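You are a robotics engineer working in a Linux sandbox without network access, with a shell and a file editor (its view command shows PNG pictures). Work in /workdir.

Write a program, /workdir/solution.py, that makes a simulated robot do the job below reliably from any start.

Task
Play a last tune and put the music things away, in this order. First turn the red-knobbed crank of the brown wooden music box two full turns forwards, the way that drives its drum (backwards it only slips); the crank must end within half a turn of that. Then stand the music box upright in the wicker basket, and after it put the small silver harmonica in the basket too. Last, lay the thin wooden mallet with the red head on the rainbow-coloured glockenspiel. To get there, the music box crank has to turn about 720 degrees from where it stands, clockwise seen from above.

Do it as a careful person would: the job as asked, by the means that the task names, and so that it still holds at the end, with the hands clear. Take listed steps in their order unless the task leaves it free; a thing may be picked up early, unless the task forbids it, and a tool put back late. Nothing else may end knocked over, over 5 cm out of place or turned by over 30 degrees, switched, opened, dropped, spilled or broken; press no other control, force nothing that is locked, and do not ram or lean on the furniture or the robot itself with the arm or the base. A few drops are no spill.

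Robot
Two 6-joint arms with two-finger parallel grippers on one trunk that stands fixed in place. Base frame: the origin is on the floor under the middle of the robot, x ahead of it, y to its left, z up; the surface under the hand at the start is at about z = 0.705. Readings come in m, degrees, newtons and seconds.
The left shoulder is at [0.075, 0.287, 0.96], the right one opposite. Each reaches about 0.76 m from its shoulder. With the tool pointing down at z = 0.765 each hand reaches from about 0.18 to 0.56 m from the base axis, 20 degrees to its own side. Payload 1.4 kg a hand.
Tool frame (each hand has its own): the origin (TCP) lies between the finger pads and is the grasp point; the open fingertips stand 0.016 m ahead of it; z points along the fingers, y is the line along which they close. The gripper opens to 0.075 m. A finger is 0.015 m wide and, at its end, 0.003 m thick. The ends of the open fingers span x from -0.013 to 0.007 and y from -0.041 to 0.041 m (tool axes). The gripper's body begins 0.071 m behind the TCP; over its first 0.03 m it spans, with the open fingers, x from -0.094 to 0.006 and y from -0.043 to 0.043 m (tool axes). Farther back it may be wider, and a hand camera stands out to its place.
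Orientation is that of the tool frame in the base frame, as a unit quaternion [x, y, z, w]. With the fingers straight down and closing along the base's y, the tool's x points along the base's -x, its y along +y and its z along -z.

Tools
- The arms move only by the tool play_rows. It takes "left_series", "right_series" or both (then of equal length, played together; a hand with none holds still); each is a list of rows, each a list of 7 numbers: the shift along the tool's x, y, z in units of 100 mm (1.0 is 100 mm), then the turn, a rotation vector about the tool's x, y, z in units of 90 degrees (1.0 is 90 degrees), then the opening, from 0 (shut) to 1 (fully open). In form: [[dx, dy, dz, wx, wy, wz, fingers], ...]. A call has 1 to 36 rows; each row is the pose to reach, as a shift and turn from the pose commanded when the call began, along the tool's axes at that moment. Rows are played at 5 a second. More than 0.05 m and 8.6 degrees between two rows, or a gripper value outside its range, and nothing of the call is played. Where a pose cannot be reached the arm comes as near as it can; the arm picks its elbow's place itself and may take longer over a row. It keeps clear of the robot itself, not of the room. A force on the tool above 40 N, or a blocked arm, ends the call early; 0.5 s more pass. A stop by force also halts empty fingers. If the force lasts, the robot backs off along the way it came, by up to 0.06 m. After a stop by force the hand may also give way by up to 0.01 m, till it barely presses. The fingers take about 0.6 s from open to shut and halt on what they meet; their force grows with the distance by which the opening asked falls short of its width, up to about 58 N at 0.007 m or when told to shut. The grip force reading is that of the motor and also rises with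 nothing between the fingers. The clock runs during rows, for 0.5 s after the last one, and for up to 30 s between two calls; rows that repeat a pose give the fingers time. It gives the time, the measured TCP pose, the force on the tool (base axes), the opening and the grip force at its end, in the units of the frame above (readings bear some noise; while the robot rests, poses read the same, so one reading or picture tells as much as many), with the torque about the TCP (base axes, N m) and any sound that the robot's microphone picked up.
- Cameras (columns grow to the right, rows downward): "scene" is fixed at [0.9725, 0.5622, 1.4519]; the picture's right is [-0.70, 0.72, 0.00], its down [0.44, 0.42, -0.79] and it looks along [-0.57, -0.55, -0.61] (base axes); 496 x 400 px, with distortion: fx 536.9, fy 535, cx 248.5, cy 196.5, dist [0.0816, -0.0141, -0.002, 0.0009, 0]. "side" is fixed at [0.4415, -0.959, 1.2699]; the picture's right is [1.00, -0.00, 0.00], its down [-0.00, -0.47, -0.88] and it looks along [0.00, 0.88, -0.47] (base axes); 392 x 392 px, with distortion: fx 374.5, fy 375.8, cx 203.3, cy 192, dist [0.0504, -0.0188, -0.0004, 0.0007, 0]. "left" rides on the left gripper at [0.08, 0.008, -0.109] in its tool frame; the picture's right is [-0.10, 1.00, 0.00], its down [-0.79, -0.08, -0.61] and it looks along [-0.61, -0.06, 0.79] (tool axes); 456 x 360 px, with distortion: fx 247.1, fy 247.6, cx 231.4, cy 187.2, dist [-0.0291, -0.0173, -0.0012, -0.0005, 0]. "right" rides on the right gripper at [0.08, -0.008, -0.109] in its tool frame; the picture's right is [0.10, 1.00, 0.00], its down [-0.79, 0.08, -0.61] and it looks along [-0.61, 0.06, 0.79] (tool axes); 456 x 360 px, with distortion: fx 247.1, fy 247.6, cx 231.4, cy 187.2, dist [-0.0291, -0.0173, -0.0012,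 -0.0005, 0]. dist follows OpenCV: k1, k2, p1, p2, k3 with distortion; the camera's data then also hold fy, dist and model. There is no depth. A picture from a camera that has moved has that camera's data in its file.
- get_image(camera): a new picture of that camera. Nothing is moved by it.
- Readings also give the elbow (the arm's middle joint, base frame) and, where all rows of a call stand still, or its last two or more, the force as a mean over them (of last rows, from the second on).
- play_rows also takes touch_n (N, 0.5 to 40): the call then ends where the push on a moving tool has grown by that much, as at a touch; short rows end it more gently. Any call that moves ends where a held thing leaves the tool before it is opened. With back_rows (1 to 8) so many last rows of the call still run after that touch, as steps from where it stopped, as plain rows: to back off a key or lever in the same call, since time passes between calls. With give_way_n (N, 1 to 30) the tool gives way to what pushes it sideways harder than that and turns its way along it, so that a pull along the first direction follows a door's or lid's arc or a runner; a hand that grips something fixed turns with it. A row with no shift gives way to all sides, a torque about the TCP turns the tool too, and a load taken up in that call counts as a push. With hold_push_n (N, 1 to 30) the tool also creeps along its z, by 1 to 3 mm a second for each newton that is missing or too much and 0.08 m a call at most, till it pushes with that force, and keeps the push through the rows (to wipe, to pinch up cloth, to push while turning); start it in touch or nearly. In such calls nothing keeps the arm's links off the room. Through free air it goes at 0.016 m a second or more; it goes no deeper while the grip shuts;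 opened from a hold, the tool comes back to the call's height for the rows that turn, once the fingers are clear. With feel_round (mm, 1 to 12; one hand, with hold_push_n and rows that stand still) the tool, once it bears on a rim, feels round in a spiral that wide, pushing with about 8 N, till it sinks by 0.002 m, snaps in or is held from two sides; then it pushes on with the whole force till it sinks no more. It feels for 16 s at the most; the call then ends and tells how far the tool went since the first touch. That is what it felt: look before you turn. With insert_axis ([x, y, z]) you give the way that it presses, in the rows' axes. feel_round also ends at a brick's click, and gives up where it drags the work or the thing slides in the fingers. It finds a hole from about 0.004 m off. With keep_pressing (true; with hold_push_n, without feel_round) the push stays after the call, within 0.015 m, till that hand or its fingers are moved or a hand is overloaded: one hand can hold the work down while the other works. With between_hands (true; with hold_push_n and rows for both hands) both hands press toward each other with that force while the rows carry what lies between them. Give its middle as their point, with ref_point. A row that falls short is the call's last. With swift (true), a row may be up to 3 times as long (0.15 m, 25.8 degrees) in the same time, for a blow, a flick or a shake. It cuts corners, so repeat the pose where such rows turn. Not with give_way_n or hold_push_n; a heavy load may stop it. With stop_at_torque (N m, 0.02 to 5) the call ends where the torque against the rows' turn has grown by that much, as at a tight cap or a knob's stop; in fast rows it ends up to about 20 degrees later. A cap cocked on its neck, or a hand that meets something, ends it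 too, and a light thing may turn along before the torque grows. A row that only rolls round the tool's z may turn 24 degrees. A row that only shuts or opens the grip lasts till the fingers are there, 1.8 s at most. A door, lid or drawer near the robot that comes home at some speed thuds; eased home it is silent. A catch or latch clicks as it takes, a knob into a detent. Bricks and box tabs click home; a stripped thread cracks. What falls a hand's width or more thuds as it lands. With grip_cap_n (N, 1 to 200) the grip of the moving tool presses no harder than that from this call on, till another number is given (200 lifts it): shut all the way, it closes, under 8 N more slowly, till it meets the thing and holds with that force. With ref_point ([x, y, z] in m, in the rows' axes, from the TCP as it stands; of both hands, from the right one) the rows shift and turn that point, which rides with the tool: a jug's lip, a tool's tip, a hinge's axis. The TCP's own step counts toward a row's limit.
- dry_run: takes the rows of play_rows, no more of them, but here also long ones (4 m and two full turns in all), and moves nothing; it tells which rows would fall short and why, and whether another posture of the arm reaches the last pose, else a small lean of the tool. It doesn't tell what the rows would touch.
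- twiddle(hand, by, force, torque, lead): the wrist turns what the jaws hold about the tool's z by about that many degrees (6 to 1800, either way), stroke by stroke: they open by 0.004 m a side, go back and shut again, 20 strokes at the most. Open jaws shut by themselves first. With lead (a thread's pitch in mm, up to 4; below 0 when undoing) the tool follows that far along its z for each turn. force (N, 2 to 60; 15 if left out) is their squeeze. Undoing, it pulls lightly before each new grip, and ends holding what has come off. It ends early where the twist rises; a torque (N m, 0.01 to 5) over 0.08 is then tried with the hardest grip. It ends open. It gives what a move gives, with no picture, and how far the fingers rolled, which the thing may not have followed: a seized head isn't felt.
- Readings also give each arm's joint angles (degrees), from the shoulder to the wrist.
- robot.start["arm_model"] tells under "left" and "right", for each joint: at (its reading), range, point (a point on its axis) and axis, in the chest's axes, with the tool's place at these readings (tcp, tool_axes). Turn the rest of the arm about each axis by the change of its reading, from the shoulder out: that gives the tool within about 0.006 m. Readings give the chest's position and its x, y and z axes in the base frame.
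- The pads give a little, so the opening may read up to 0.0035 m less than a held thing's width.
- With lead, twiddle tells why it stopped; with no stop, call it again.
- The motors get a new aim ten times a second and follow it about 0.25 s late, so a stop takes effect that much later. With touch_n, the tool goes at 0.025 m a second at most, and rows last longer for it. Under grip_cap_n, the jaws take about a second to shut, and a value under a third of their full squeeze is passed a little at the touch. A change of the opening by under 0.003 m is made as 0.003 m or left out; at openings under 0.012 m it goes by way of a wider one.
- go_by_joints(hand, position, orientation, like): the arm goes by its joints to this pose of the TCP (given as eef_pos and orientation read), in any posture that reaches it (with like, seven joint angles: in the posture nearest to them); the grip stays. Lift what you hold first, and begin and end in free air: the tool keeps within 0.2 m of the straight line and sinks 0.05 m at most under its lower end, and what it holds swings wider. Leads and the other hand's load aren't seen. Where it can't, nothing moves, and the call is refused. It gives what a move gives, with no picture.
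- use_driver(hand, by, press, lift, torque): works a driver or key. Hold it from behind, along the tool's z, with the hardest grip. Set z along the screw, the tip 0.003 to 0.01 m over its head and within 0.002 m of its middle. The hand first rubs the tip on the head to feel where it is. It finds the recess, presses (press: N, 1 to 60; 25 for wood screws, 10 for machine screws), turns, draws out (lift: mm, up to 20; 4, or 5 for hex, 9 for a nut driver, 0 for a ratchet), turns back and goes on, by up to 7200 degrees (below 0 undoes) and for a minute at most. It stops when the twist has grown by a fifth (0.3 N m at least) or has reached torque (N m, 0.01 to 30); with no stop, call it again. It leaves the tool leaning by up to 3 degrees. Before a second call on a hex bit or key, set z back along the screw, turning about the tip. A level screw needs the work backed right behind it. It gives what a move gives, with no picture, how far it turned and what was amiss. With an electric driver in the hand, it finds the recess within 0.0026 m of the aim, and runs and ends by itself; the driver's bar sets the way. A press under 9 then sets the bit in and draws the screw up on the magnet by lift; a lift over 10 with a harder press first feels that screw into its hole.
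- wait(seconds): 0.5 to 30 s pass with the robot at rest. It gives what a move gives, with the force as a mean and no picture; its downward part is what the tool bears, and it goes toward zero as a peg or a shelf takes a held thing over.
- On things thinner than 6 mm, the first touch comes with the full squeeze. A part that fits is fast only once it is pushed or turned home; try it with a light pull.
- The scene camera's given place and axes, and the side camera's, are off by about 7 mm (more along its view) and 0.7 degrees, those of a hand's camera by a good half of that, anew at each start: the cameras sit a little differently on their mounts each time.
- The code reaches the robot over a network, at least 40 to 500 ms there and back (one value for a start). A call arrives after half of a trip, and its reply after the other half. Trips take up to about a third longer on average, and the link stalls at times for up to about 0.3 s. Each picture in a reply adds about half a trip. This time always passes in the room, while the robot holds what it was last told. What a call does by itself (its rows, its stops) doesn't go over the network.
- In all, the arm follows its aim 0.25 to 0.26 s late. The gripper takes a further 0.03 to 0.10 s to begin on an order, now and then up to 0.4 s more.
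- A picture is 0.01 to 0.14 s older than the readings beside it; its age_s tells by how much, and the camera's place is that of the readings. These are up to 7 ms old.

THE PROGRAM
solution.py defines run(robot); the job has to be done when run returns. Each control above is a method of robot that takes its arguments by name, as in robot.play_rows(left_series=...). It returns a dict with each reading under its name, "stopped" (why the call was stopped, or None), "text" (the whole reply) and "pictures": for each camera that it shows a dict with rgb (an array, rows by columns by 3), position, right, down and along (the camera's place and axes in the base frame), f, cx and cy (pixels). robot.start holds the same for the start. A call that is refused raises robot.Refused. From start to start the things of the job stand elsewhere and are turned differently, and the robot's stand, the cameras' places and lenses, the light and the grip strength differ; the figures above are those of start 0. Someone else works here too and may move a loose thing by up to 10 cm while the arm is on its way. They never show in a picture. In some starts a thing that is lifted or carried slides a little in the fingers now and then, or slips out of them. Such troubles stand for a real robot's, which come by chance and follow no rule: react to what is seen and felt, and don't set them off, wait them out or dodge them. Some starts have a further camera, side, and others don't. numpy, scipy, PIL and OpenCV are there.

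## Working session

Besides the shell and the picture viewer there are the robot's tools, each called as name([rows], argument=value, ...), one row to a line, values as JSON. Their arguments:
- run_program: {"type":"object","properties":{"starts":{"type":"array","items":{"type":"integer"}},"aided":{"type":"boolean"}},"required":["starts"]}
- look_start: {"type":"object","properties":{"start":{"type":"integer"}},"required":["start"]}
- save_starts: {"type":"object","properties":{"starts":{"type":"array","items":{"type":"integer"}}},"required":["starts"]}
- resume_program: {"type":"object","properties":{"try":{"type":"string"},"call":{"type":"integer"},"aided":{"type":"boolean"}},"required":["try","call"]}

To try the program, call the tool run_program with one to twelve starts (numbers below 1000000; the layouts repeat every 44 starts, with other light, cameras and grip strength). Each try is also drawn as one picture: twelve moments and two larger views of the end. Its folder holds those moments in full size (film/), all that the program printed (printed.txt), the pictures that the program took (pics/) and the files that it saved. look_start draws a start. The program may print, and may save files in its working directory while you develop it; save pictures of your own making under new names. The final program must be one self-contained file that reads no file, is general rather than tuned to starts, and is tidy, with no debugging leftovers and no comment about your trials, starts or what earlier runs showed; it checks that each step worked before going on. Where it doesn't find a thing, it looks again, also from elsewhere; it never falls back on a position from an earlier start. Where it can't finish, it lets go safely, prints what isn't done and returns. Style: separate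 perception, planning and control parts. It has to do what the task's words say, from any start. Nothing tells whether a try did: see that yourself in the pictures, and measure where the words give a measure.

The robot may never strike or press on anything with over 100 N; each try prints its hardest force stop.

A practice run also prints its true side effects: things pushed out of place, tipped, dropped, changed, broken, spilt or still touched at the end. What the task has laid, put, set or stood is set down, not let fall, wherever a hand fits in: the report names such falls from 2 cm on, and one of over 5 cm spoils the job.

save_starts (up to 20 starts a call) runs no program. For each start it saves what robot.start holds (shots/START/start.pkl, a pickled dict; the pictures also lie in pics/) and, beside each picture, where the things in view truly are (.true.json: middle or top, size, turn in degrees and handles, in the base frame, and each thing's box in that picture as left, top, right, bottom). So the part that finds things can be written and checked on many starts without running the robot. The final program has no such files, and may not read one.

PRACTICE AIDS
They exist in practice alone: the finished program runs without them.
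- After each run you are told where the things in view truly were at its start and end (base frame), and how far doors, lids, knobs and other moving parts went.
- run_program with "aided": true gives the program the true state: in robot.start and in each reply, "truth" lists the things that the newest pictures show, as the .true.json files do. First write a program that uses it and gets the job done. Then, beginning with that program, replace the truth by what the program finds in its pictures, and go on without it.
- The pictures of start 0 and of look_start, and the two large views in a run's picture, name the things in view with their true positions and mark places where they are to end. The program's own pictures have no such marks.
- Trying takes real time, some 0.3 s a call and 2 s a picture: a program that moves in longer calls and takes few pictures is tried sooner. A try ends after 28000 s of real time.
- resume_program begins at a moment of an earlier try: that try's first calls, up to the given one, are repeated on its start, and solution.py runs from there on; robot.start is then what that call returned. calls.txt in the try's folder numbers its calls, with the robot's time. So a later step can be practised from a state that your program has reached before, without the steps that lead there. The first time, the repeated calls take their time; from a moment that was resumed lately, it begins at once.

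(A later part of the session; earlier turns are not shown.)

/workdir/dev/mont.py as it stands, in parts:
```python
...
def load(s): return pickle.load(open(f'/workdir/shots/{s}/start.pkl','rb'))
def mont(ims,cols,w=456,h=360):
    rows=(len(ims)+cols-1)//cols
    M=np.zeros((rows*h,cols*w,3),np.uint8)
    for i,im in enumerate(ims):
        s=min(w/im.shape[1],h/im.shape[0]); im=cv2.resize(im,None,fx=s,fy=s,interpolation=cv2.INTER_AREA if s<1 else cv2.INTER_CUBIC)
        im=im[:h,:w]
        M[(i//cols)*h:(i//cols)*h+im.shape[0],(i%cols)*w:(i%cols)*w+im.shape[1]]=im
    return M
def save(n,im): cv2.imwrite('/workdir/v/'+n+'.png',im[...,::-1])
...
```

```bash
cd /workdir; cat dev/lib1.py
```

```text
import numpy as np,cv2
from scipy.spatial.transform import Rotation as Rot
from scipy.optimize import least_squares
from scipy import ndimage as ndi
def pose(R,p):
    T=np.eye(4);T[:3,:3]=R;T[:3,3]=p;return T
def flat(x,y,z,yaw): return pose(Rot.from_euler('z',yaw,degrees=True).as_matrix(),[x,y,z])
def app(T,P): return np.asarray(P)@T[:3,:3].T+T[:3,3]
def exp6(v): return pose(Rot.from_rotvec(v[3:6]).as_matrix(),v[:3])
def campose(p):
    R=np.array([p['right'],p['down'],p['along']]).T
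    u,_,vt=np.linalg.svd(R); return pose(u@vt,p['position'])
def projc(p,Q):
    Q=np.asarray(Q);x=Q[...,0]/Q[...,2];y=Q[...,1]/Q[...,2];k1,k2,p1,p2,k3=p['dist'];r=x*x+y*y
    f=1+r*(k1+r*(k2+r*k3))
    return np.stack([p['cx']+p['f']*(x*f+2*p1*x*y+p2*(r+2*x*x)),p['cy']+p['fy']*(y*f+p1*(r+2*y*y)+2*p2*x*y)],-1)
def proj(p,T,P): return projc(p,app(np.linalg.inv(T),P))
def cuboid(x0,x1,y0,y1,z0,z1):
    c=np.array([[x0,y0],[x1,y0],[x1,y1],[x0,y1]]);S=[]
    for i in range(4):
        a,b=c[i],c[(i+1)%4]
        S+=[([*a,z1],[*b,z1]),([*a,z0],[*b,z0]),([*a,z0],[*a,z1])]
    return np.array(S)
def draw(im,p,T,S,k=1,col=(0,255,255)):
    for a,b in S:
        u=proj(p,T,np.linspace(a,b,8)); cv2.polylines(im,[np.round(((u+.5)*k-.5)*16).astype(np.int32)],False,col,1,cv2.LINE_AA,4)
import numpy as np, pickle, time
from scipy.spatial.transform import Rotation as Rot

def pose(R, p):
    T = np.eye(4); T[:3, :3] = R; T[:3, 3] = p; return T
def down(yaw=0., tilt=0., roll=0.):
    """yaw about vertical, tilt about tool y (fingers outward, positive)"""
    return (Rot.from_euler('z', yaw, degrees=True) * Rot.from_euler('y', 180 - tilt, degrees=True) * Rot.from_euler('x', roll, degrees=True)).as_matrix()
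class Rig:
    def __init__(s, robot):
        s.r = robot; s.last = robot.start; s.log = []
        s.cmd = {h: s.meas(h) for h in ('left', 'right')}
        s.grip = {'left': 1., 'right': 1.}
    def meas(s, h):
        return pose(Rot.from_quat(s.last[h + '_orientation']).as_matrix(), s.last[h + '_eef_pos'])
    def rec(s, tag, r):
        if 'left_eef_pos' in r: s.last = r
        d = {k: v for k, v in r.items() if k != 'pictures'}
        d['tag'] = tag; d['cmd'] = {h: v.copy() for h, v in s.cmd.items()}
        s.log.append(d); return d
    def path(s, h, Ts, grip=None, **kw):
        for i in range(0, len(Ts), 36):
            T0 = s.cmd[h]; rows = []
            if grip is not None: s.grip[h] = grip
            for T in Ts[i:i + 36]:
                D = np.linalg.inv(T0) @ T
                rows.append([float(v) for v in list(D[:3, 3] * 10) + list(Rot.from_matrix(D[:3, :3]).as_rotvec(degrees=True) / 90) + [s.grip[h]]])
            r = s.r.play_rows(**{h + '_series': rows}, **kw)
            s.cmd[h] = Ts[i:i + 36][-1].copy()
            s.rec('move', r)
            if r['stopped']:
                print('STOP', r['stopped']); s.cmd[h] = s.meas(h); break
        return r
    def move(s, h, T, grip=None, step=0.03, astep=7., hold=1, **kw):
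        T0 = s.cmd[h]
        rv = Rot.from_matrix(T0[:3, :3].T @ T[:3, :3]).as_rotvec()
        n = int(max(1, np.ceil(np.linalg.norm(T[:3, 3] - T0[:3, 3]) / step), np.ceil(np.degrees(np.linalg.norm(rv)) / astep)))
        Ts = [pose(T0[:3, :3] @ Rot.from_rotvec(rv * k / n).as_matrix(), T0[:3, 3] + (T[:3, 3] - T0[:3, 3]) * k / n) for k in range(1, n + 1)]
        return s.path(h, Ts + [T] * hold, grip, **kw)
    def pic(s, c, tag=''):
        r = s.r.get_image(camera=c)
        d = s.rec('pic ' + tag, r); d['pic'] = r['pictures'][c]; d['cam'] = c; d['state'] = {k: v for k, v in s.last.items() if k != 'pictures'}
        return r
    def show(s, h, tag=''):
        M = s.meas(h); C = s.cmd[h]
        print(tag, 't', s.last['time'], 'meas', M[:3, 3].round(4), 'err mm', ((M[:3, 3] - C[:3, 3]) * 1000).round(1), 'deg', Rot.from_matrix(M[:3, :3] @ C[:3, :3].T).as_rotvec(degrees=True).round(1), 'q', s.last[h + '_joint angles'], 'F', s.last[h + '_wrist_force'], 'w', s.last[h + '_gripper_width'], s.last[h + '_grasp_force'])
    def dump(s):
        pickle.dump(s.log, open('log.pkl', 'wb'))
def unit(v):
    return v / np.linalg.norm(v, axis=-1, keepdims=True)
def wrap(a):
    return (a + np.pi) % (2 * np.pi) - np.pi
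class Arm:
    def __init__(self, model, chest):
        self.used = [i for i, (low, high) in enumerate(model["range"]) if high > low]
        self.at = np.radians(model["at"])[self.used]
        self.low, self.high = np.radians(model["range"])[self.used].T
        self.points = np.array(model["point"])[self.used] + chest
        self.axes = unit(np.array(model["axis"])[self.used])
        self.tool = pose(Rot.from_matrix(np.array(model["tool_axes"]).T).as_matrix(), np.array(model["tcp"]) + chest)
        p, a = self.points, self.axes
        wrist = p[5] + a[5] * np.dot(p[4] - p[5], a[5])
        self.wrist_in_tool = self.tool[:3, :3].T @ (wrist - self.tool[:3, 3])
        self.offset = np.linalg.norm((p[1] - p[0])[:2])
        self.upper, self.fore, self.neck = np.linalg.norm([p[2] - p[1], p[3] - p[2], wrist - p[3]], axis=1)
        side = np.sign(a[0, 2])
        self.signs = np.array([side, 1, 1, 1, side, side])
        self.zero = self.at - self.signs * self._angles(self.tool)[0]
    def forward(self, q):
        T = np.eye(4); joints = []
        for point, axis, turn in zip(self.points, self.axes, q - self.at):
            joints.append((T[:3, :3] @ point + T[:3, 3], T[:3, :3] @ axis))
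            R = Rot.from_rotvec(axis * turn).as_matrix()
            T = T @ pose(R, point - R @ point)
        return T @ self.tool, joints
    def _angles(self, T):
        x, z = T[..., :3, 0], T[..., :3, 2]
        wrist = T[..., :3, :3] @ self.wrist_in_tool + T[..., :3, 3]
        d = wrist - self.points[0]
        bearing = np.arctan2(d[..., 1], d[..., 0])
        out = np.stack([np.cos(bearing), np.sin(bearing), 0 * bearing], -1)
        across = np.stack([-out[..., 1], out[..., 0], 0 * bearing], -1)
        pitch = np.pi - np.arctan2((z * out).sum(-1), -z[..., 2])
        swing = np.arcsin(np.clip((z * across).sum(-1), -1, 1))
        hinge = unit(np.cross(z, across))
        roll = np.arctan2((np.cross(hinge, x) * z).sum(-1) * -1, -(hinge * x).sum(-1))
        r = np.hypot(d[..., 0], d[..., 1]) - self.offset - self.neck * np.sin(pitch)
        h = wrist[..., 2] - self.points[1, 2] - self.neck * np.cos(pitch)
        span = np.hypot(r, h)
        bend = np.arccos(np.clip((span ** 2 - self.upper ** 2 - self.fore ** 2) / (2 * self.upper * self.fore), -1, 1))
        lift = np.arctan2(r, h) - np.arctan2(self.fore * np.sin(bend), self.upper + self.fore * np.cos(bend))
        return np.stack([bearing, lift, bend, pitch - lift - bend, -swing, roll], -1), self.upper + self.fore - span
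    def inverse(self, T):
        angles, spare = self._angles(T)
        middle = (self.low + self.high) / 2
        return middle + wrap(self.zero + self.signs * angles - middle), spare
def block(x0,x1,y0,y1,z0,z1): return np.array([(x,y,z) for x in(x0,x1) for y in(y0,y1) for z in(z0,z1)])
ang=np.linspace(0,2*np.pi,20,endpoint=False)
def lathe(cx,cy,prof): return np.array([(cx+r*np.cos(a),cy+r*np.sin(a),z) for z,r in prof for a in ang])
def boxmodel(crank=0.,P=None):
    P=P or {}
    g=lambda k,v:v+P.get(k,0)
    kx,ky=.029+g('kr',.032)*np.cos(crank),.011+g('kr',.032)*np.sin(crank)
    return [('wood',block(-g('wx',.07),g('wx',.07),-g('wy',.045),g('wy',.045),0,g('wz',.05))),
    ('steel',block(g('px0',-.038),g('px1',.040),-g('py',.028),g('py',.028),.05,g('pz',.054))),
    ('brass',np.array([(x,.011+g('dr',.009)*np.cos(a),.064+g('dr',.009)*np.sin(a)) for x in(g('dx0',-.036),.02) for a in ang])),
    ('brass',block(g('gx0',.02),g('gx1',.038),g('gy0',-.003),g('gy1',.025),.054,.078)),
    ('red',lathe(kx,ky,[(g('k0',.098),g('r0',.004)),(g('k1',.104),g('r1',.007)),(g('k2',.113),g('r2',.008)),(g('k3',.121),g('r3',.007)),(g('k4',.126),g('r4',.004))]))]
MU=dict(table=(0,0,0),wood=(.35,.2,-.25),steel=(-.13,.45,0),brass=(.15,-.6,0),red=(1.2,.4,-.2),hand=(-.13,.5,-.35))
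class View:
    def __init__(s,p):
        s.K=np.array([[p['f'],0,p['cx']],[0,p['fy'],p['cy']],[0,0,1.]]);s.pose=campose(p)
        im=p['rgb'].astype(np.float32);h,w=im.shape[:2]
        mx,my=cv2.initUndistortRectifyMap(s.K,np.array(p['dist']),None,s.K,(w,h),cv2.CV_32FC1)
        s.rgb=cv2.remap(im,mx,my,cv2.INTER_CUBIC,borderMode=cv2.BORDER_REPLICATE).clip(0,255)
        s.valid=(mx>1)&(my>1)&(mx<w-2)&(my<h-2)
        l=np.log(cv2.GaussianBlur(s.rgb,(0,0),.7)+5)
        s.feat=np.dstack([l[...,0]-l[...,1],l[...,2]-l[...,1],.3*l[...,1]])
    def project(s,T,P):
        Q=app(T,P);return Q[...,:2]/Q[...,2:]*s.K[[0,1],[0,1]]+s.K[:2,2]
def sample(im,u):
    u=u.astype(np.float32);return cv2.remap(im,u[...,0],u[...,1],cv2.INTER_LINEAR,borderMode=cv2.BORDER_REPLICATE)
def outline(v,model,T,step=3):
    lab=np.zeros(v.valid.shape,np.uint8);S=[]
    for i,(c,V) in enumerate(model):
        u=v.project(T,V);k=cv2.convexHull(u.astype(np.float32),returnPoints=False)[:,0]
        cv2.fillConvexPoly(lab,np.round(u[k]*16).astype(np.int32),i+1,cv2.LINE_8,4)
        ring=np.r_[k,k[0]];d=np.diff(u[ring],axis=0);l=np.linalg.norm(d,axis=1);cum=np.r_[0,np.cumsum(l)]
        t=np.arange(step/2,cum[-1],step);e=np.searchsorted(cum,t)-1;f=(t-cum[e])/l[e]
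        P=V[ring[e]]+(V[ring[e+1]]-V[ring[e]])*f[:,None];n=unit(d[e][:,::-1]*[1,-1])
        S.append(np.c_[P,n,np.full(len(t),i+1),ring[e],ring[e+1],f])
    S=np.vstack(S);u=v.project(T,S[:,:3]);lab[~v.valid]=255
    look=lambda w:cv2.remap(lab,w[None,:,0].astype(np.float32),w[None,:,1].astype(np.float32),cv2.INTER_NEAREST,borderMode=cv2.BORDER_CONSTANT,borderValue=255)[0]
    a,b=look(u-2*S[:,3:5]),look(u+2.5*S[:,3:5])
    mu=np.array([MU['table']]+[MU[c] for c,_ in model]);keep=(a==S[:,5])&(b<a)
    S,u,a,b=S[keep],u[keep],a[keep],b[keep];dm=mu[b]-mu[a];keep=np.linalg.norm(dm,axis=1)>0
    return S[keep],u[keep],unit(dm[keep])
def edges(v,u,n,dm,R):
    t=np.arange(-R-3,R+3.1,.5);w=u[:,None]+t[None,:,None]*n[:,None];tn=n[:,None,::-1]*[1,-1]
    F=sum(sample(v.feat,w+k*tn) for k in(-1,0,1))/3;C=sum(sample(v.rgb,w+k*tn) for k in(-1,0,1))/3
    g=ndi.gaussian_filter1d((F*dm[:,None]).sum(-1),2,axis=1,order=1)*2
    k=(g*np.exp(-.5*(t/(R+1))**2))[:,6:-6].argmax(1)+6;i=np.arange(len(u))
    d=C[i,k+5]-C[i,k-5];gc=ndi.gaussian_filter1d((C*d[:,None]).sum(-1),1.5,axis=1,order=1)
    j=k[:,None]+np.arange(-4,5);wt=gc[i[:,None],j];wt=np.clip(wt-.5*wt.max(1,keepdims=True),1e-9,None)
    return (wt*t[j]).sum(1)/wt.sum(1),g[i,k]
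def fit(v,model,T,prior=(.03,.03,.03,.15,.15,.15),ranges=(16,12,8,5,3,2,2)):
    x=np.zeros(6);W=np.diag(1/np.array(prior)**2)
    for R in ranges:
        S,u,dm=outline(v,model,T@exp6(x));n=S[:,3:5];off,st=edges(v,u,n,dm,R);tgt=(u*n).sum(1)+off
        f=lambda x:(v.project(T@exp6(x),S[:,:3])*n).sum(1)-tgt
        for it in range(5):
            r=f(x);J=np.array([(f(x+e*1e-5)-r)/1e-5 for e in np.eye(6)]).T
            w=np.clip(st/.05,0,1)**2/(1+(r/(R/4))**2)**2/(1+R/4)**2
            H=J.T@(J*w[:,None])+W;x=x-np.linalg.solve(H,J.T@(w*r)+W@x)
    r=f(x);return T@exp6(x),np.mean((np.abs(r)<1)&(st>.03)),H,(S,u,tgt,st,r)
def overlay(v,u,k=2,col=(0,255,255)):
    im=cv2.resize(bright(v.rgb),None,fx=k,fy=k,interpolation=cv2.INTER_CUBIC)
    for a in u: cv2.circle(im,tuple(np.round(((a+.5)*k-.5)*16).astype(int)),12,col,-1,cv2.LINE_AA,4)
    return im
def fingermask(v):
    m=np.zeros(v.valid.shape,np.uint8)
    for P in([(168,138),(182,160),(170,280),(300,280),(280,160),(295,140),(420,280),(420,360),(20,360),(20,270)],):
        cv2.fillPoly(m,[np.array(P)],1)
    v.valid&=m==0

LOG=open('out.txt','w')
def say(*a): print(*a,file=LOG,flush=True)
np.set_printoptions(precision=1,suppress=True,linewidth=200)
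BAND=np.radians([.25,.7,.35,.28,.4,.33])
class Rig2(Rig):
    def __init__(s,robot):
        super().__init__(robot);s.A={h:Arm(robot.start['arm_model'][h],robot.start['chest position']) for h in s.cmd}
        s.goal={h:s.cmd[h].copy() for h in s.cmd};s.lead={h:np.zeros(6) for h in s.cmd};s.tr={t['name']:t for t in robot.start['truth']}
    def q(s,h): return np.radians(s.last[h+'_joint angles'])[s.A[h].used]
    def rec(s,tag,r):
        for t in r.get('truth',[]): s.tr[t['name']]=t
        return super().rec(tag,r)
    def follow(s,h,Ts,grip=None,**kw):
        A=s.A[h];q0=s.q(h);out=[];lead=A.inverse(s.cmd[h])[0]-q0
        for T in Ts:
            q=A.inverse(T)[0];lead=np.clip(lead+3*(q-q0),-BAND,BAND);q0=q;out.append(A.forward(q+lead)[0])
        s.goal[h]=Ts[-1];return s.path(h,out,grip,**kw)
    def line(s,h,T,grip=None,step=.025,astep=6.,hold=1,**kw):
        T0=s.goal[h];rv=Rot.from_matrix(T0[:3,:3].T@T[:3,:3]).as_rotvec()
        n=int(max(1,np.ceil(np.linalg.norm(T[:3,3]-T0[:3,3])/step),np.ceil(np.degrees(np.linalg.norm(rv))/astep)))
        return s.follow(h,[pose(T0[:3,:3]@Rot.from_rotvec(rv*k/n).as_matrix(),T0[:3,3]+(T[:3,3]-T0[:3,3])*k/n) for k in range(1,n+1)]+[T]*hold,grip,**kw)
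    def jmove(s,h,T,grip=None):
        A=s.A[h];q0=s.q(h);q=A.inverse(T)[0];n=int(np.abs(q-q0).sum()/.09)+2
        return s.follow(h,[A.forward(q0+(q-q0)*k/n)[0] for k in range(1,n+1)]+[T],grip)
    def jaw(s,h,o,n=4,**kw): return s.path(h,[s.cmd[h]]*n,o,**kw)
    def show(s,h,tag=''):
        M=s.meas(h);C=s.goal[h]
        say(tag,'t',s.last['time'],'err',(M[:3,3]-C[:3,3])*1000,Rot.from_matrix(M[:3,:3]@C[:3,:3].T).as_rotvec(degrees=True),'F',s.last[h+'_wrist_force'],'w',s.last[h+'_gripper_width'],s.last[h+'_grasp_force'],s.last['stopped'],[l for l in s.last['text'].split('\n') if 'sound' in l or 'hear' in l])
    def box(s,h,B,crank=0.,tag=''):
        p=s.pic(h,tag)['pictures'][h];v=View(p);fingermask(v);T0=np.linalg.inv(v.pose)@B;best=None
        for dx,dy in[(0,0),(.012,0),(-.012,0),(0,.012),(0,-.012)]:
            r=fit(v,boxmodel(crank),pose(np.eye(3),[dx,dy,0])@T0)
            if best is None or r[1]>best[1]:best=r
            if best[1]>.75:break
        t=s.tr['music box'];say('  fit',tag,round(best[1],2),'true',t['centre'],t['yaw'],t['tilt'],'crank',s.tr['music box crank']['now'],'drum',s.tr.get('music box drum',{}).get('now'))
        return v.pose@best[0]
```

```bash
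cd /workdir; cat dev/mont.py dev/common.py dev/e4.py dev/err1.py dev/ba0.py; cat shots/0/pics/000_scene.true.json | head -c 3500
```

```text
import pickle,sys,numpy as np,cv2
def load(s): return pickle.load(open(f'/workdir/shots/{s}/start.pkl','rb'))
def mont(ims,cols,w=456,h=360):
    rows=(len(ims)+cols-1)//cols
    M=np.zeros((rows*h,cols*w,3),np.uint8)
    for i,im in enumerate(ims):
        s=min(w/im.shape[1],h/im.shape[0]); im=cv2.resize(im,None,fx=s,fy=s,interpolation=cv2.INTER_AREA if s<1 else cv2.INTER_CUBIC)
        im=im[:h,:w]
        M[(i//cols)*h:(i//cols)*h+im.shape[0],(i%cols)*w:(i%cols)*w+im.shape[1]]=im
    return M
def save(n,im): cv2.imwrite('/workdir/v/'+n+'.png',im[...,::-1])
if __name__=='__main__':
    for k in range(0,20,4):
        ims=[]
        for s in range(k,k+4):
            d=load(s)
            for c in ['scene','right','left','side']:
                im=d['pictures'][c]['rgb'].copy() if c in d['pictures'] else np.zeros((10,10,3),np.uint8)
                cv2.putText(im,f'{s} {c}',(5,15),0,.5,(255,255,0)); ims.append(im)
        save(f'm{k}',mont(ims,4))
import json,glob,pickle,numpy as np,cv2,sys
sys.path.insert(0,'/workdir/dev'); sys.path.insert(0,'/workdir')
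from mont import load,mont,save
def truth(s):
    T={}
    for f in glob.glob(f'/workdir/shots/{s}/pics/*.true.json'):
        for t in json.load(open(f))['things']: T[t['name']]=t
    return T
def tcam(s,c): return {t['name']:t for t in json.load(open(f'/workdir/shots/{s}/pics/000_{c}.true.json'))['things']}
def runlog(run):
    f=sorted(glob.glob(f'/workdir/runs/{run}*/log.pkl'),key=len)[0]
    return pickle.load(open(f,'rb'))
def bright(im,g=None):
    g=g or 200/np.percentile(im,98)
    return np.clip(im*g,0,255).astype(np.uint8)
def run(robot):
    g=Rig2(robot);h='right';A=g.A[h]
    g.jmove('left',pose(down(60),[0.15,0.52,1.0]))
    t=g.tr['music box'];B=flat(*t['centre'][:2],.705,t['yaw'])
    up=lambda T,d:pose(T[:3,:3],T[:3,3]+[0,0,d])
    c=0.
    def hand(c,flip,lean):
        yaw=np.degrees(np.arctan2(B[1,0],B[0,0]))
        k=app(B,[.029+.032*np.cos(np.radians(c)),.011+.032*np.sin(np.radians(c)),.111])
        R=Rot.from_rotvec(np.radians(lean)*np.array([np.sin(.56),-np.cos(.56),0])).as_matrix()@down(yaw+c+180*(1-flip))
        return pose(R,k-R@[-.010,0,.003])
    # knob bearing relative to the arm = 24 + c
    for c1,flip,lean in [(-105,1,0),(-300,0,0),(-465,1,20),(-660,0,20),(-720,1,35)]:
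        T=hand(c,flip,lean);g.line(h,up(g.goal[h],max(0,.86-g.goal[h][2,3])));g.jmove(h,up(T,.045),.42);g.show(h,f'stroke {c} {c1}')
        B=g.box(h,B,np.radians(c));T=hand(c,flip,lean);g.line(h,T,step=.012);g.show(h,'in');g.box(h,B,np.radians(c),'in')
        if np.linalg.norm(np.array(g.tr['music box']['centre'][:2])-B[:2,3])>.03:
            t=g.tr['music box'];B=flat(*t['centre'][:2],.705,t['yaw']);g.line(h,up(g.goal[h],.045));g.line(h,up(hand(c,flip,lean),.045));B=g.box(h,B,np.radians(c));g.line(h,hand(c,flip,lean),step=.012);g.box(h,B,np.radians(c),'in2')
        n=int((c-c1+13)/7)+1
        g.follow(h,[hand(a,flip,lean) for a in np.linspace(c,c1-13,n+1)[1:]]+[hand(c1-13,flip,lean)]+[hand(c1-7,flip,lean)]);g.show(h,'end');c=c1
        g.box(h,B,np.radians(c),'end');g.pic('side')
        g.line(h,up(g.goal[h],.045),step=.012)
    g.box(h,B,np.radians(c));g.dump()
from fit0 import *
out=pickle.load(open('err1.pkl','rb'))
def log6(T): return np.r_[T[:3,3],Rot.from_matrix(T[:3,:3]).as_rotvec()]
for s in(5,13,1):
  for h in('right','left'):
    st0=load(s);A=Arm(st0['arm_model'][h],st0['chest position']);O=[o for o in out if o['s']==s and o['d']['cam']==h]
    X=np.mean([np.linalg.inv(pose(Rot.from_quat(o['d']['state'][h+'_orientation']).as_matrix(),o['d']['state'][h+'_eef_pos']))@campose(o['d']['pic']) for o in O],0)
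    X=pose(Rot.from_matrix(X[:3,:3]).as_matrix(),X[:3,3])
    for o in O:
        o['Tr']=campose(o['d']['pic'])@np.linalg.inv(X);o['q']=A.inverse(o['Tr'])[0];o['Tt']=o['B']@np.linalg.inv(o['T'])@np.linalg.inv(X)
    if h=='right' and s==5:
      for o in O: print(np.degrees(o['q']),np.degrees(A.inverse(o['Tt'])[0]-o['q']),(o['Tt'][:3,3]-o['Tr'][:3,3])*1000)
    E=np.array([np.r_[(o['Tt'][:3,3]-o['Tr'][:3,3])*1000,Rot.from_matrix(o['Tt'][:3,:3]@o['Tr'][:3,:3].T).as_rotvec(degrees=True)] for o in O])
    print(s,h,'raw mean',E.mean(0),'sd',E.std(0))
    def res(x):
        r=[]
        for o in O:
            Tm=A.forward(o['q']+x[:6])[0]@X@exp6(x[6:12]);Tt=flat(x[12],x[13],x[15],0)@o['B']@flat(0,0,0,np.degrees(x[14]))@np.linalg.inv(o['T'])
            Tm=Tm@np.linalg.inv(X);Tt=Tt@np.linalg.inv(X)
            r.append(np.r_[(Tm[:3,3]-Tt[:3,3])*1000,Rot.from_matrix(Tm[:3,:3]@Tt[:3,:3].T).as_rotvec(degrees=True)*3])
        return np.r_[np.ravel(r),x[6:9]/.003,x[9:12]/.005,x[12:14]/.0005,x[14]/.005,x[15]/.0005]
    R=least_squares(res,np.zeros(16));x=R.x
    print('   dq',np.degrees(x[:6]),'mount',x[6:9]*1000,np.degrees(x[9:12]),'res',R.fun[:6*len(O)].reshape(-1,6).std(0)/[1,1,1,3,3,3])
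import sys; sys.path.insert(0,'dev')
from common import *
from geo import *
np.set_printoptions(precision=1,suppress=True,linewidth=200)
L=[d for d in runlog('004') if d.get('cam')=='right'][1:]
B=flat(.341,-.149,.705,56)
V={2:((120,20,0,0),dict(w00=(215,31),w01=(694,62),w10=(251,643),w11=(585,654),p00=(308,227),p01=(585,244),p10=(312,560),g00=(418,535),g01=(553,540),g10=(416,610),g11=(545,612),c00=(323,277),c01=(376,280),c11=(370,492),c10=(324,490),bend=(487,622),knob=(480,790))),
4:((120,10,880,0),dict(w01=(1005,189),w11=(1686,259),w00=(1036,580),w10=(1585,626),p01=(1167,296),p11=(1532,329),p00=(1167,542),p10=(1485,567),g01=(1440,365),g11=(1537,369),g00=(1421,507),g10=(1510,514),c01=(1186,511),c00=(1186,548),c11=(1396,524),c10=(1390,564),bend=(1488,466),knob=(1690,531))),
5:((120,10,0,880),dict(w01=(117,1338),w00=(374,1583),w10=(838,1248),p01=(261,1313),p11=(526,1072),p10=(684,1285),g01=(457,1180),g11=(528,1112),g00=(549,1297),g10=(623,1238),c01=(405,1455),c00=(427,1480),c11=(563,1327),c10=(587,1347),bend=(544,1226),knob=(727,1129))),
3:((110,20,880,880),dict(w10=(974,1340),w11=(1252,1554),w01=(1694,1213),p00=(1360,1069),p10=(1110,1318),p01=(1529,1266),g00=(1246,1380),g10=(1193,1435),g01=(1337,1466),g11=(1284,1512),c00=(1357,1125),c01=(1383,1156),c11=(1221,1310),c10=(1196,1284),bend=(1259,1492),knob=(1147,1633)))}
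x0=np.array([.05, -.04,.04,-.025,.025,.052, .02,.038,0,.024, -.03,.015,-.024,-.015,.065, .029,.011,.09, .061,.011,.111]+[0]*24)
def pts(x):
    P={}
    for n,b in dict(w=(-.07,.07,-.045,.045,x[0]),p=x[1:6],g=(*x[6:10],.078),c=x[10:15]).items():
        for i in (0,1):
            for j in (0,1): P[f'{n}{i}{j}']=[b[i],b[2+j],b[4]]
    P['bend']=x[15:18];P['knob']=x[18:21];return P
def cam(x,k,i): return np.linalg.inv(B)@campose(L[i]['pic'])@exp6(x[21+6*k:27+6*k])
def res(x):
    P=pts(x);r=[]
    for k,(i,((a,b,c,d),ob)) in enumerate(V.items()):
        for n,u in ob.items():
            r+=list(proj(L[i]['pic'],cam(x,k,i),P[n])-((np.array(u)-(c,d)+.5)/4-.5+(a,b)))
    return np.array(r)
s=least_squares(res,x0,x_scale=.001);x=s.x
print(np.sqrt(np.mean(s.fun**2)));print(x[:21]*1000)
for k,i in enumerate(V):
    d=L[i];st=d['state']
    Tt=pose(Rot.from_quat(st['right_orientation']).as_matrix(),st['right_eef_pos'])
    X=np.linalg.inv(Tt)@campose(d['pic'])
    Ttrue=B@cam(x,k,i)@np.linalg.inv(X)
    print(i,'tcp err',(Ttrue[:3,3]-Tt[:3,3])*1000,'rot world',Rot.from_matrix(Ttrue[:3,:3]@Tt[:3,:3].T).as_rotvec(degrees=True),'rot tool',Rot.from_matrix(Tt[:3,:3].T@Ttrue[:3,:3]).as_rotvec(degrees=True),'pos tool',Tt[:3,:3].T@(Ttrue[:3,3]-Tt[:3,3])*1000,X[:3,3]*1000)
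ims=[]
for k,(i,((a,b,c,d),ob)) in enumerate(V.items()):
    p=L[i]['pic'];im=cv2.resize(bright(p['rgb']),None,fx=4,fy=4,interpolation=cv2.INTER_CUBIC);T=cam(x,k,i)
    t=np.linspace(0,2*np.pi,13)
    circ=lambda xx,r:[([xx,.011+r*np.cos(u),.064+r*np.sin(u)],[xx,.011+r*np.cos(v),.064+r*np.sin(v)]) for u,v in zip(t[:-1],t[1:])]
    for S in [cuboid(-.07,.07,-.045,.045,0,x[0]),cuboid(*x[6:10],x[5],.078),cuboid(*x[10:14],x[5],x[14]),circ(-.032,.009),circ(.019,.009),circ(-.005,.009)]:draw(im,p,T,S,4)
    ims.append(im[b*4:b*4+880,a*4:a*4+880])
save('a',mont(ims[:2],2,880,880))
{"time_s": 0.0, "things": [{"name": "music box crank", "centre": [0.365, -0.095, 0.812], "handles": [[0.366, -0.092, 0.816]], "moves": "turns", "axis": [0.0, 0.0, -1.0], "pivot": [0.348, -0.119, 0.783], "now": -0.0, "shut_open": [0.0, 360.0], "box": [221, 168, 229, 183]}, {"name": "music box", "centre": [0.341, -0.149, 0.744], "size": [0.14, 0.09, 0.078], "yaw": 56.0, "tilt": 0, "foot_top_z": [0.705, 0.783], "box": [192, 162, 243, 219]}, {"name": "basket", "top": [0.569, 0.172, 0.713], "size": [0.302, 0.192], "yaw": 49.0}, {"name": "harmonica", "centre": [0.26, 0.149, 0.715], "size": [0.102, 0.028, 0.021], "yaw": -14.0, "tilt": 0, "foot_top_z": [0.705, 0.726], "box": [327, 226, 373, 256]}, {"name": "wicker basket", "centre": [0.569, 0.172, 0.77], "size": [0.36, 0.25, 0.13], "yaw": 49.0, "tilt": 0, "foot_top_z": [0.705, 0.835], "box": [166, 212, 358, 402]}, {"name": "glockenspiel mallet", "centre": [0.318, -0.415, 0.713], "size": [0.2, 0.024, 0.024], "yaw": 100.0, "tilt": 2, "foot_top_z": [0.697, 0.729], "box": [120, 137, 182, 163]}, {"name": "toy glockenspiel", "centre": [0.46, -0.384, 0.718], "size": [0.22, 0.125, 0.026], "yaw": -90.0, "tilt": 0, "foot_top_z": [0.705, 0.73], "box": [68, 149, 157, 209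]}, {"name": "music box drum", "centre": [0.328, -0.149, 0.769], "moves": "turns", "axis": [-0.56, -0.83, 0.0], "pivot": [0.332, -0.143, 0.769], "now": 0.0, "shut_open": [0.0, 360.0], "box": [214, 164, 223, 177]}, {"name": "blue stacking ring", "centre": [0.585, -0.214, 0.714], "size": [0.06, 0.06, 0.018], "yaw": -90.0, "tilt": 0, "foot_top_z": [0.705, 0.723], "box": [92, 226, 122, 250]}, {"name": "blue cylinder block", "centre": [0.608, -0.337, 0.724], "size": [0.034, 0.034, 0.038], "yaw": -73.0, "tilt": 0, "foot_top_z": [0.705, 0.743], "box": [51, 200, 72, 223]}, {"name": "red cube block", "centre": [0.63, -0.284, 0.721], "size": [0.032, 0.032, 0.032], "yaw": -90.0, "tilt": 0, "foot_top_z": [0.705, 0.737], "box": [54, 217, 79, 243]}]}
```

```bash
cd /workdir/dev; rm -f ../v/a.png; python -c "
from mont import *
from common import *
ims=[]
for s in (0,1,9,20):
    d=load(s)
    for c in ('scene','side','left','right'): ims.append(d['pictures'][c]['rgb'])
save('a',mont(ims,4,480,390))
"
```

```text
(no output)
```

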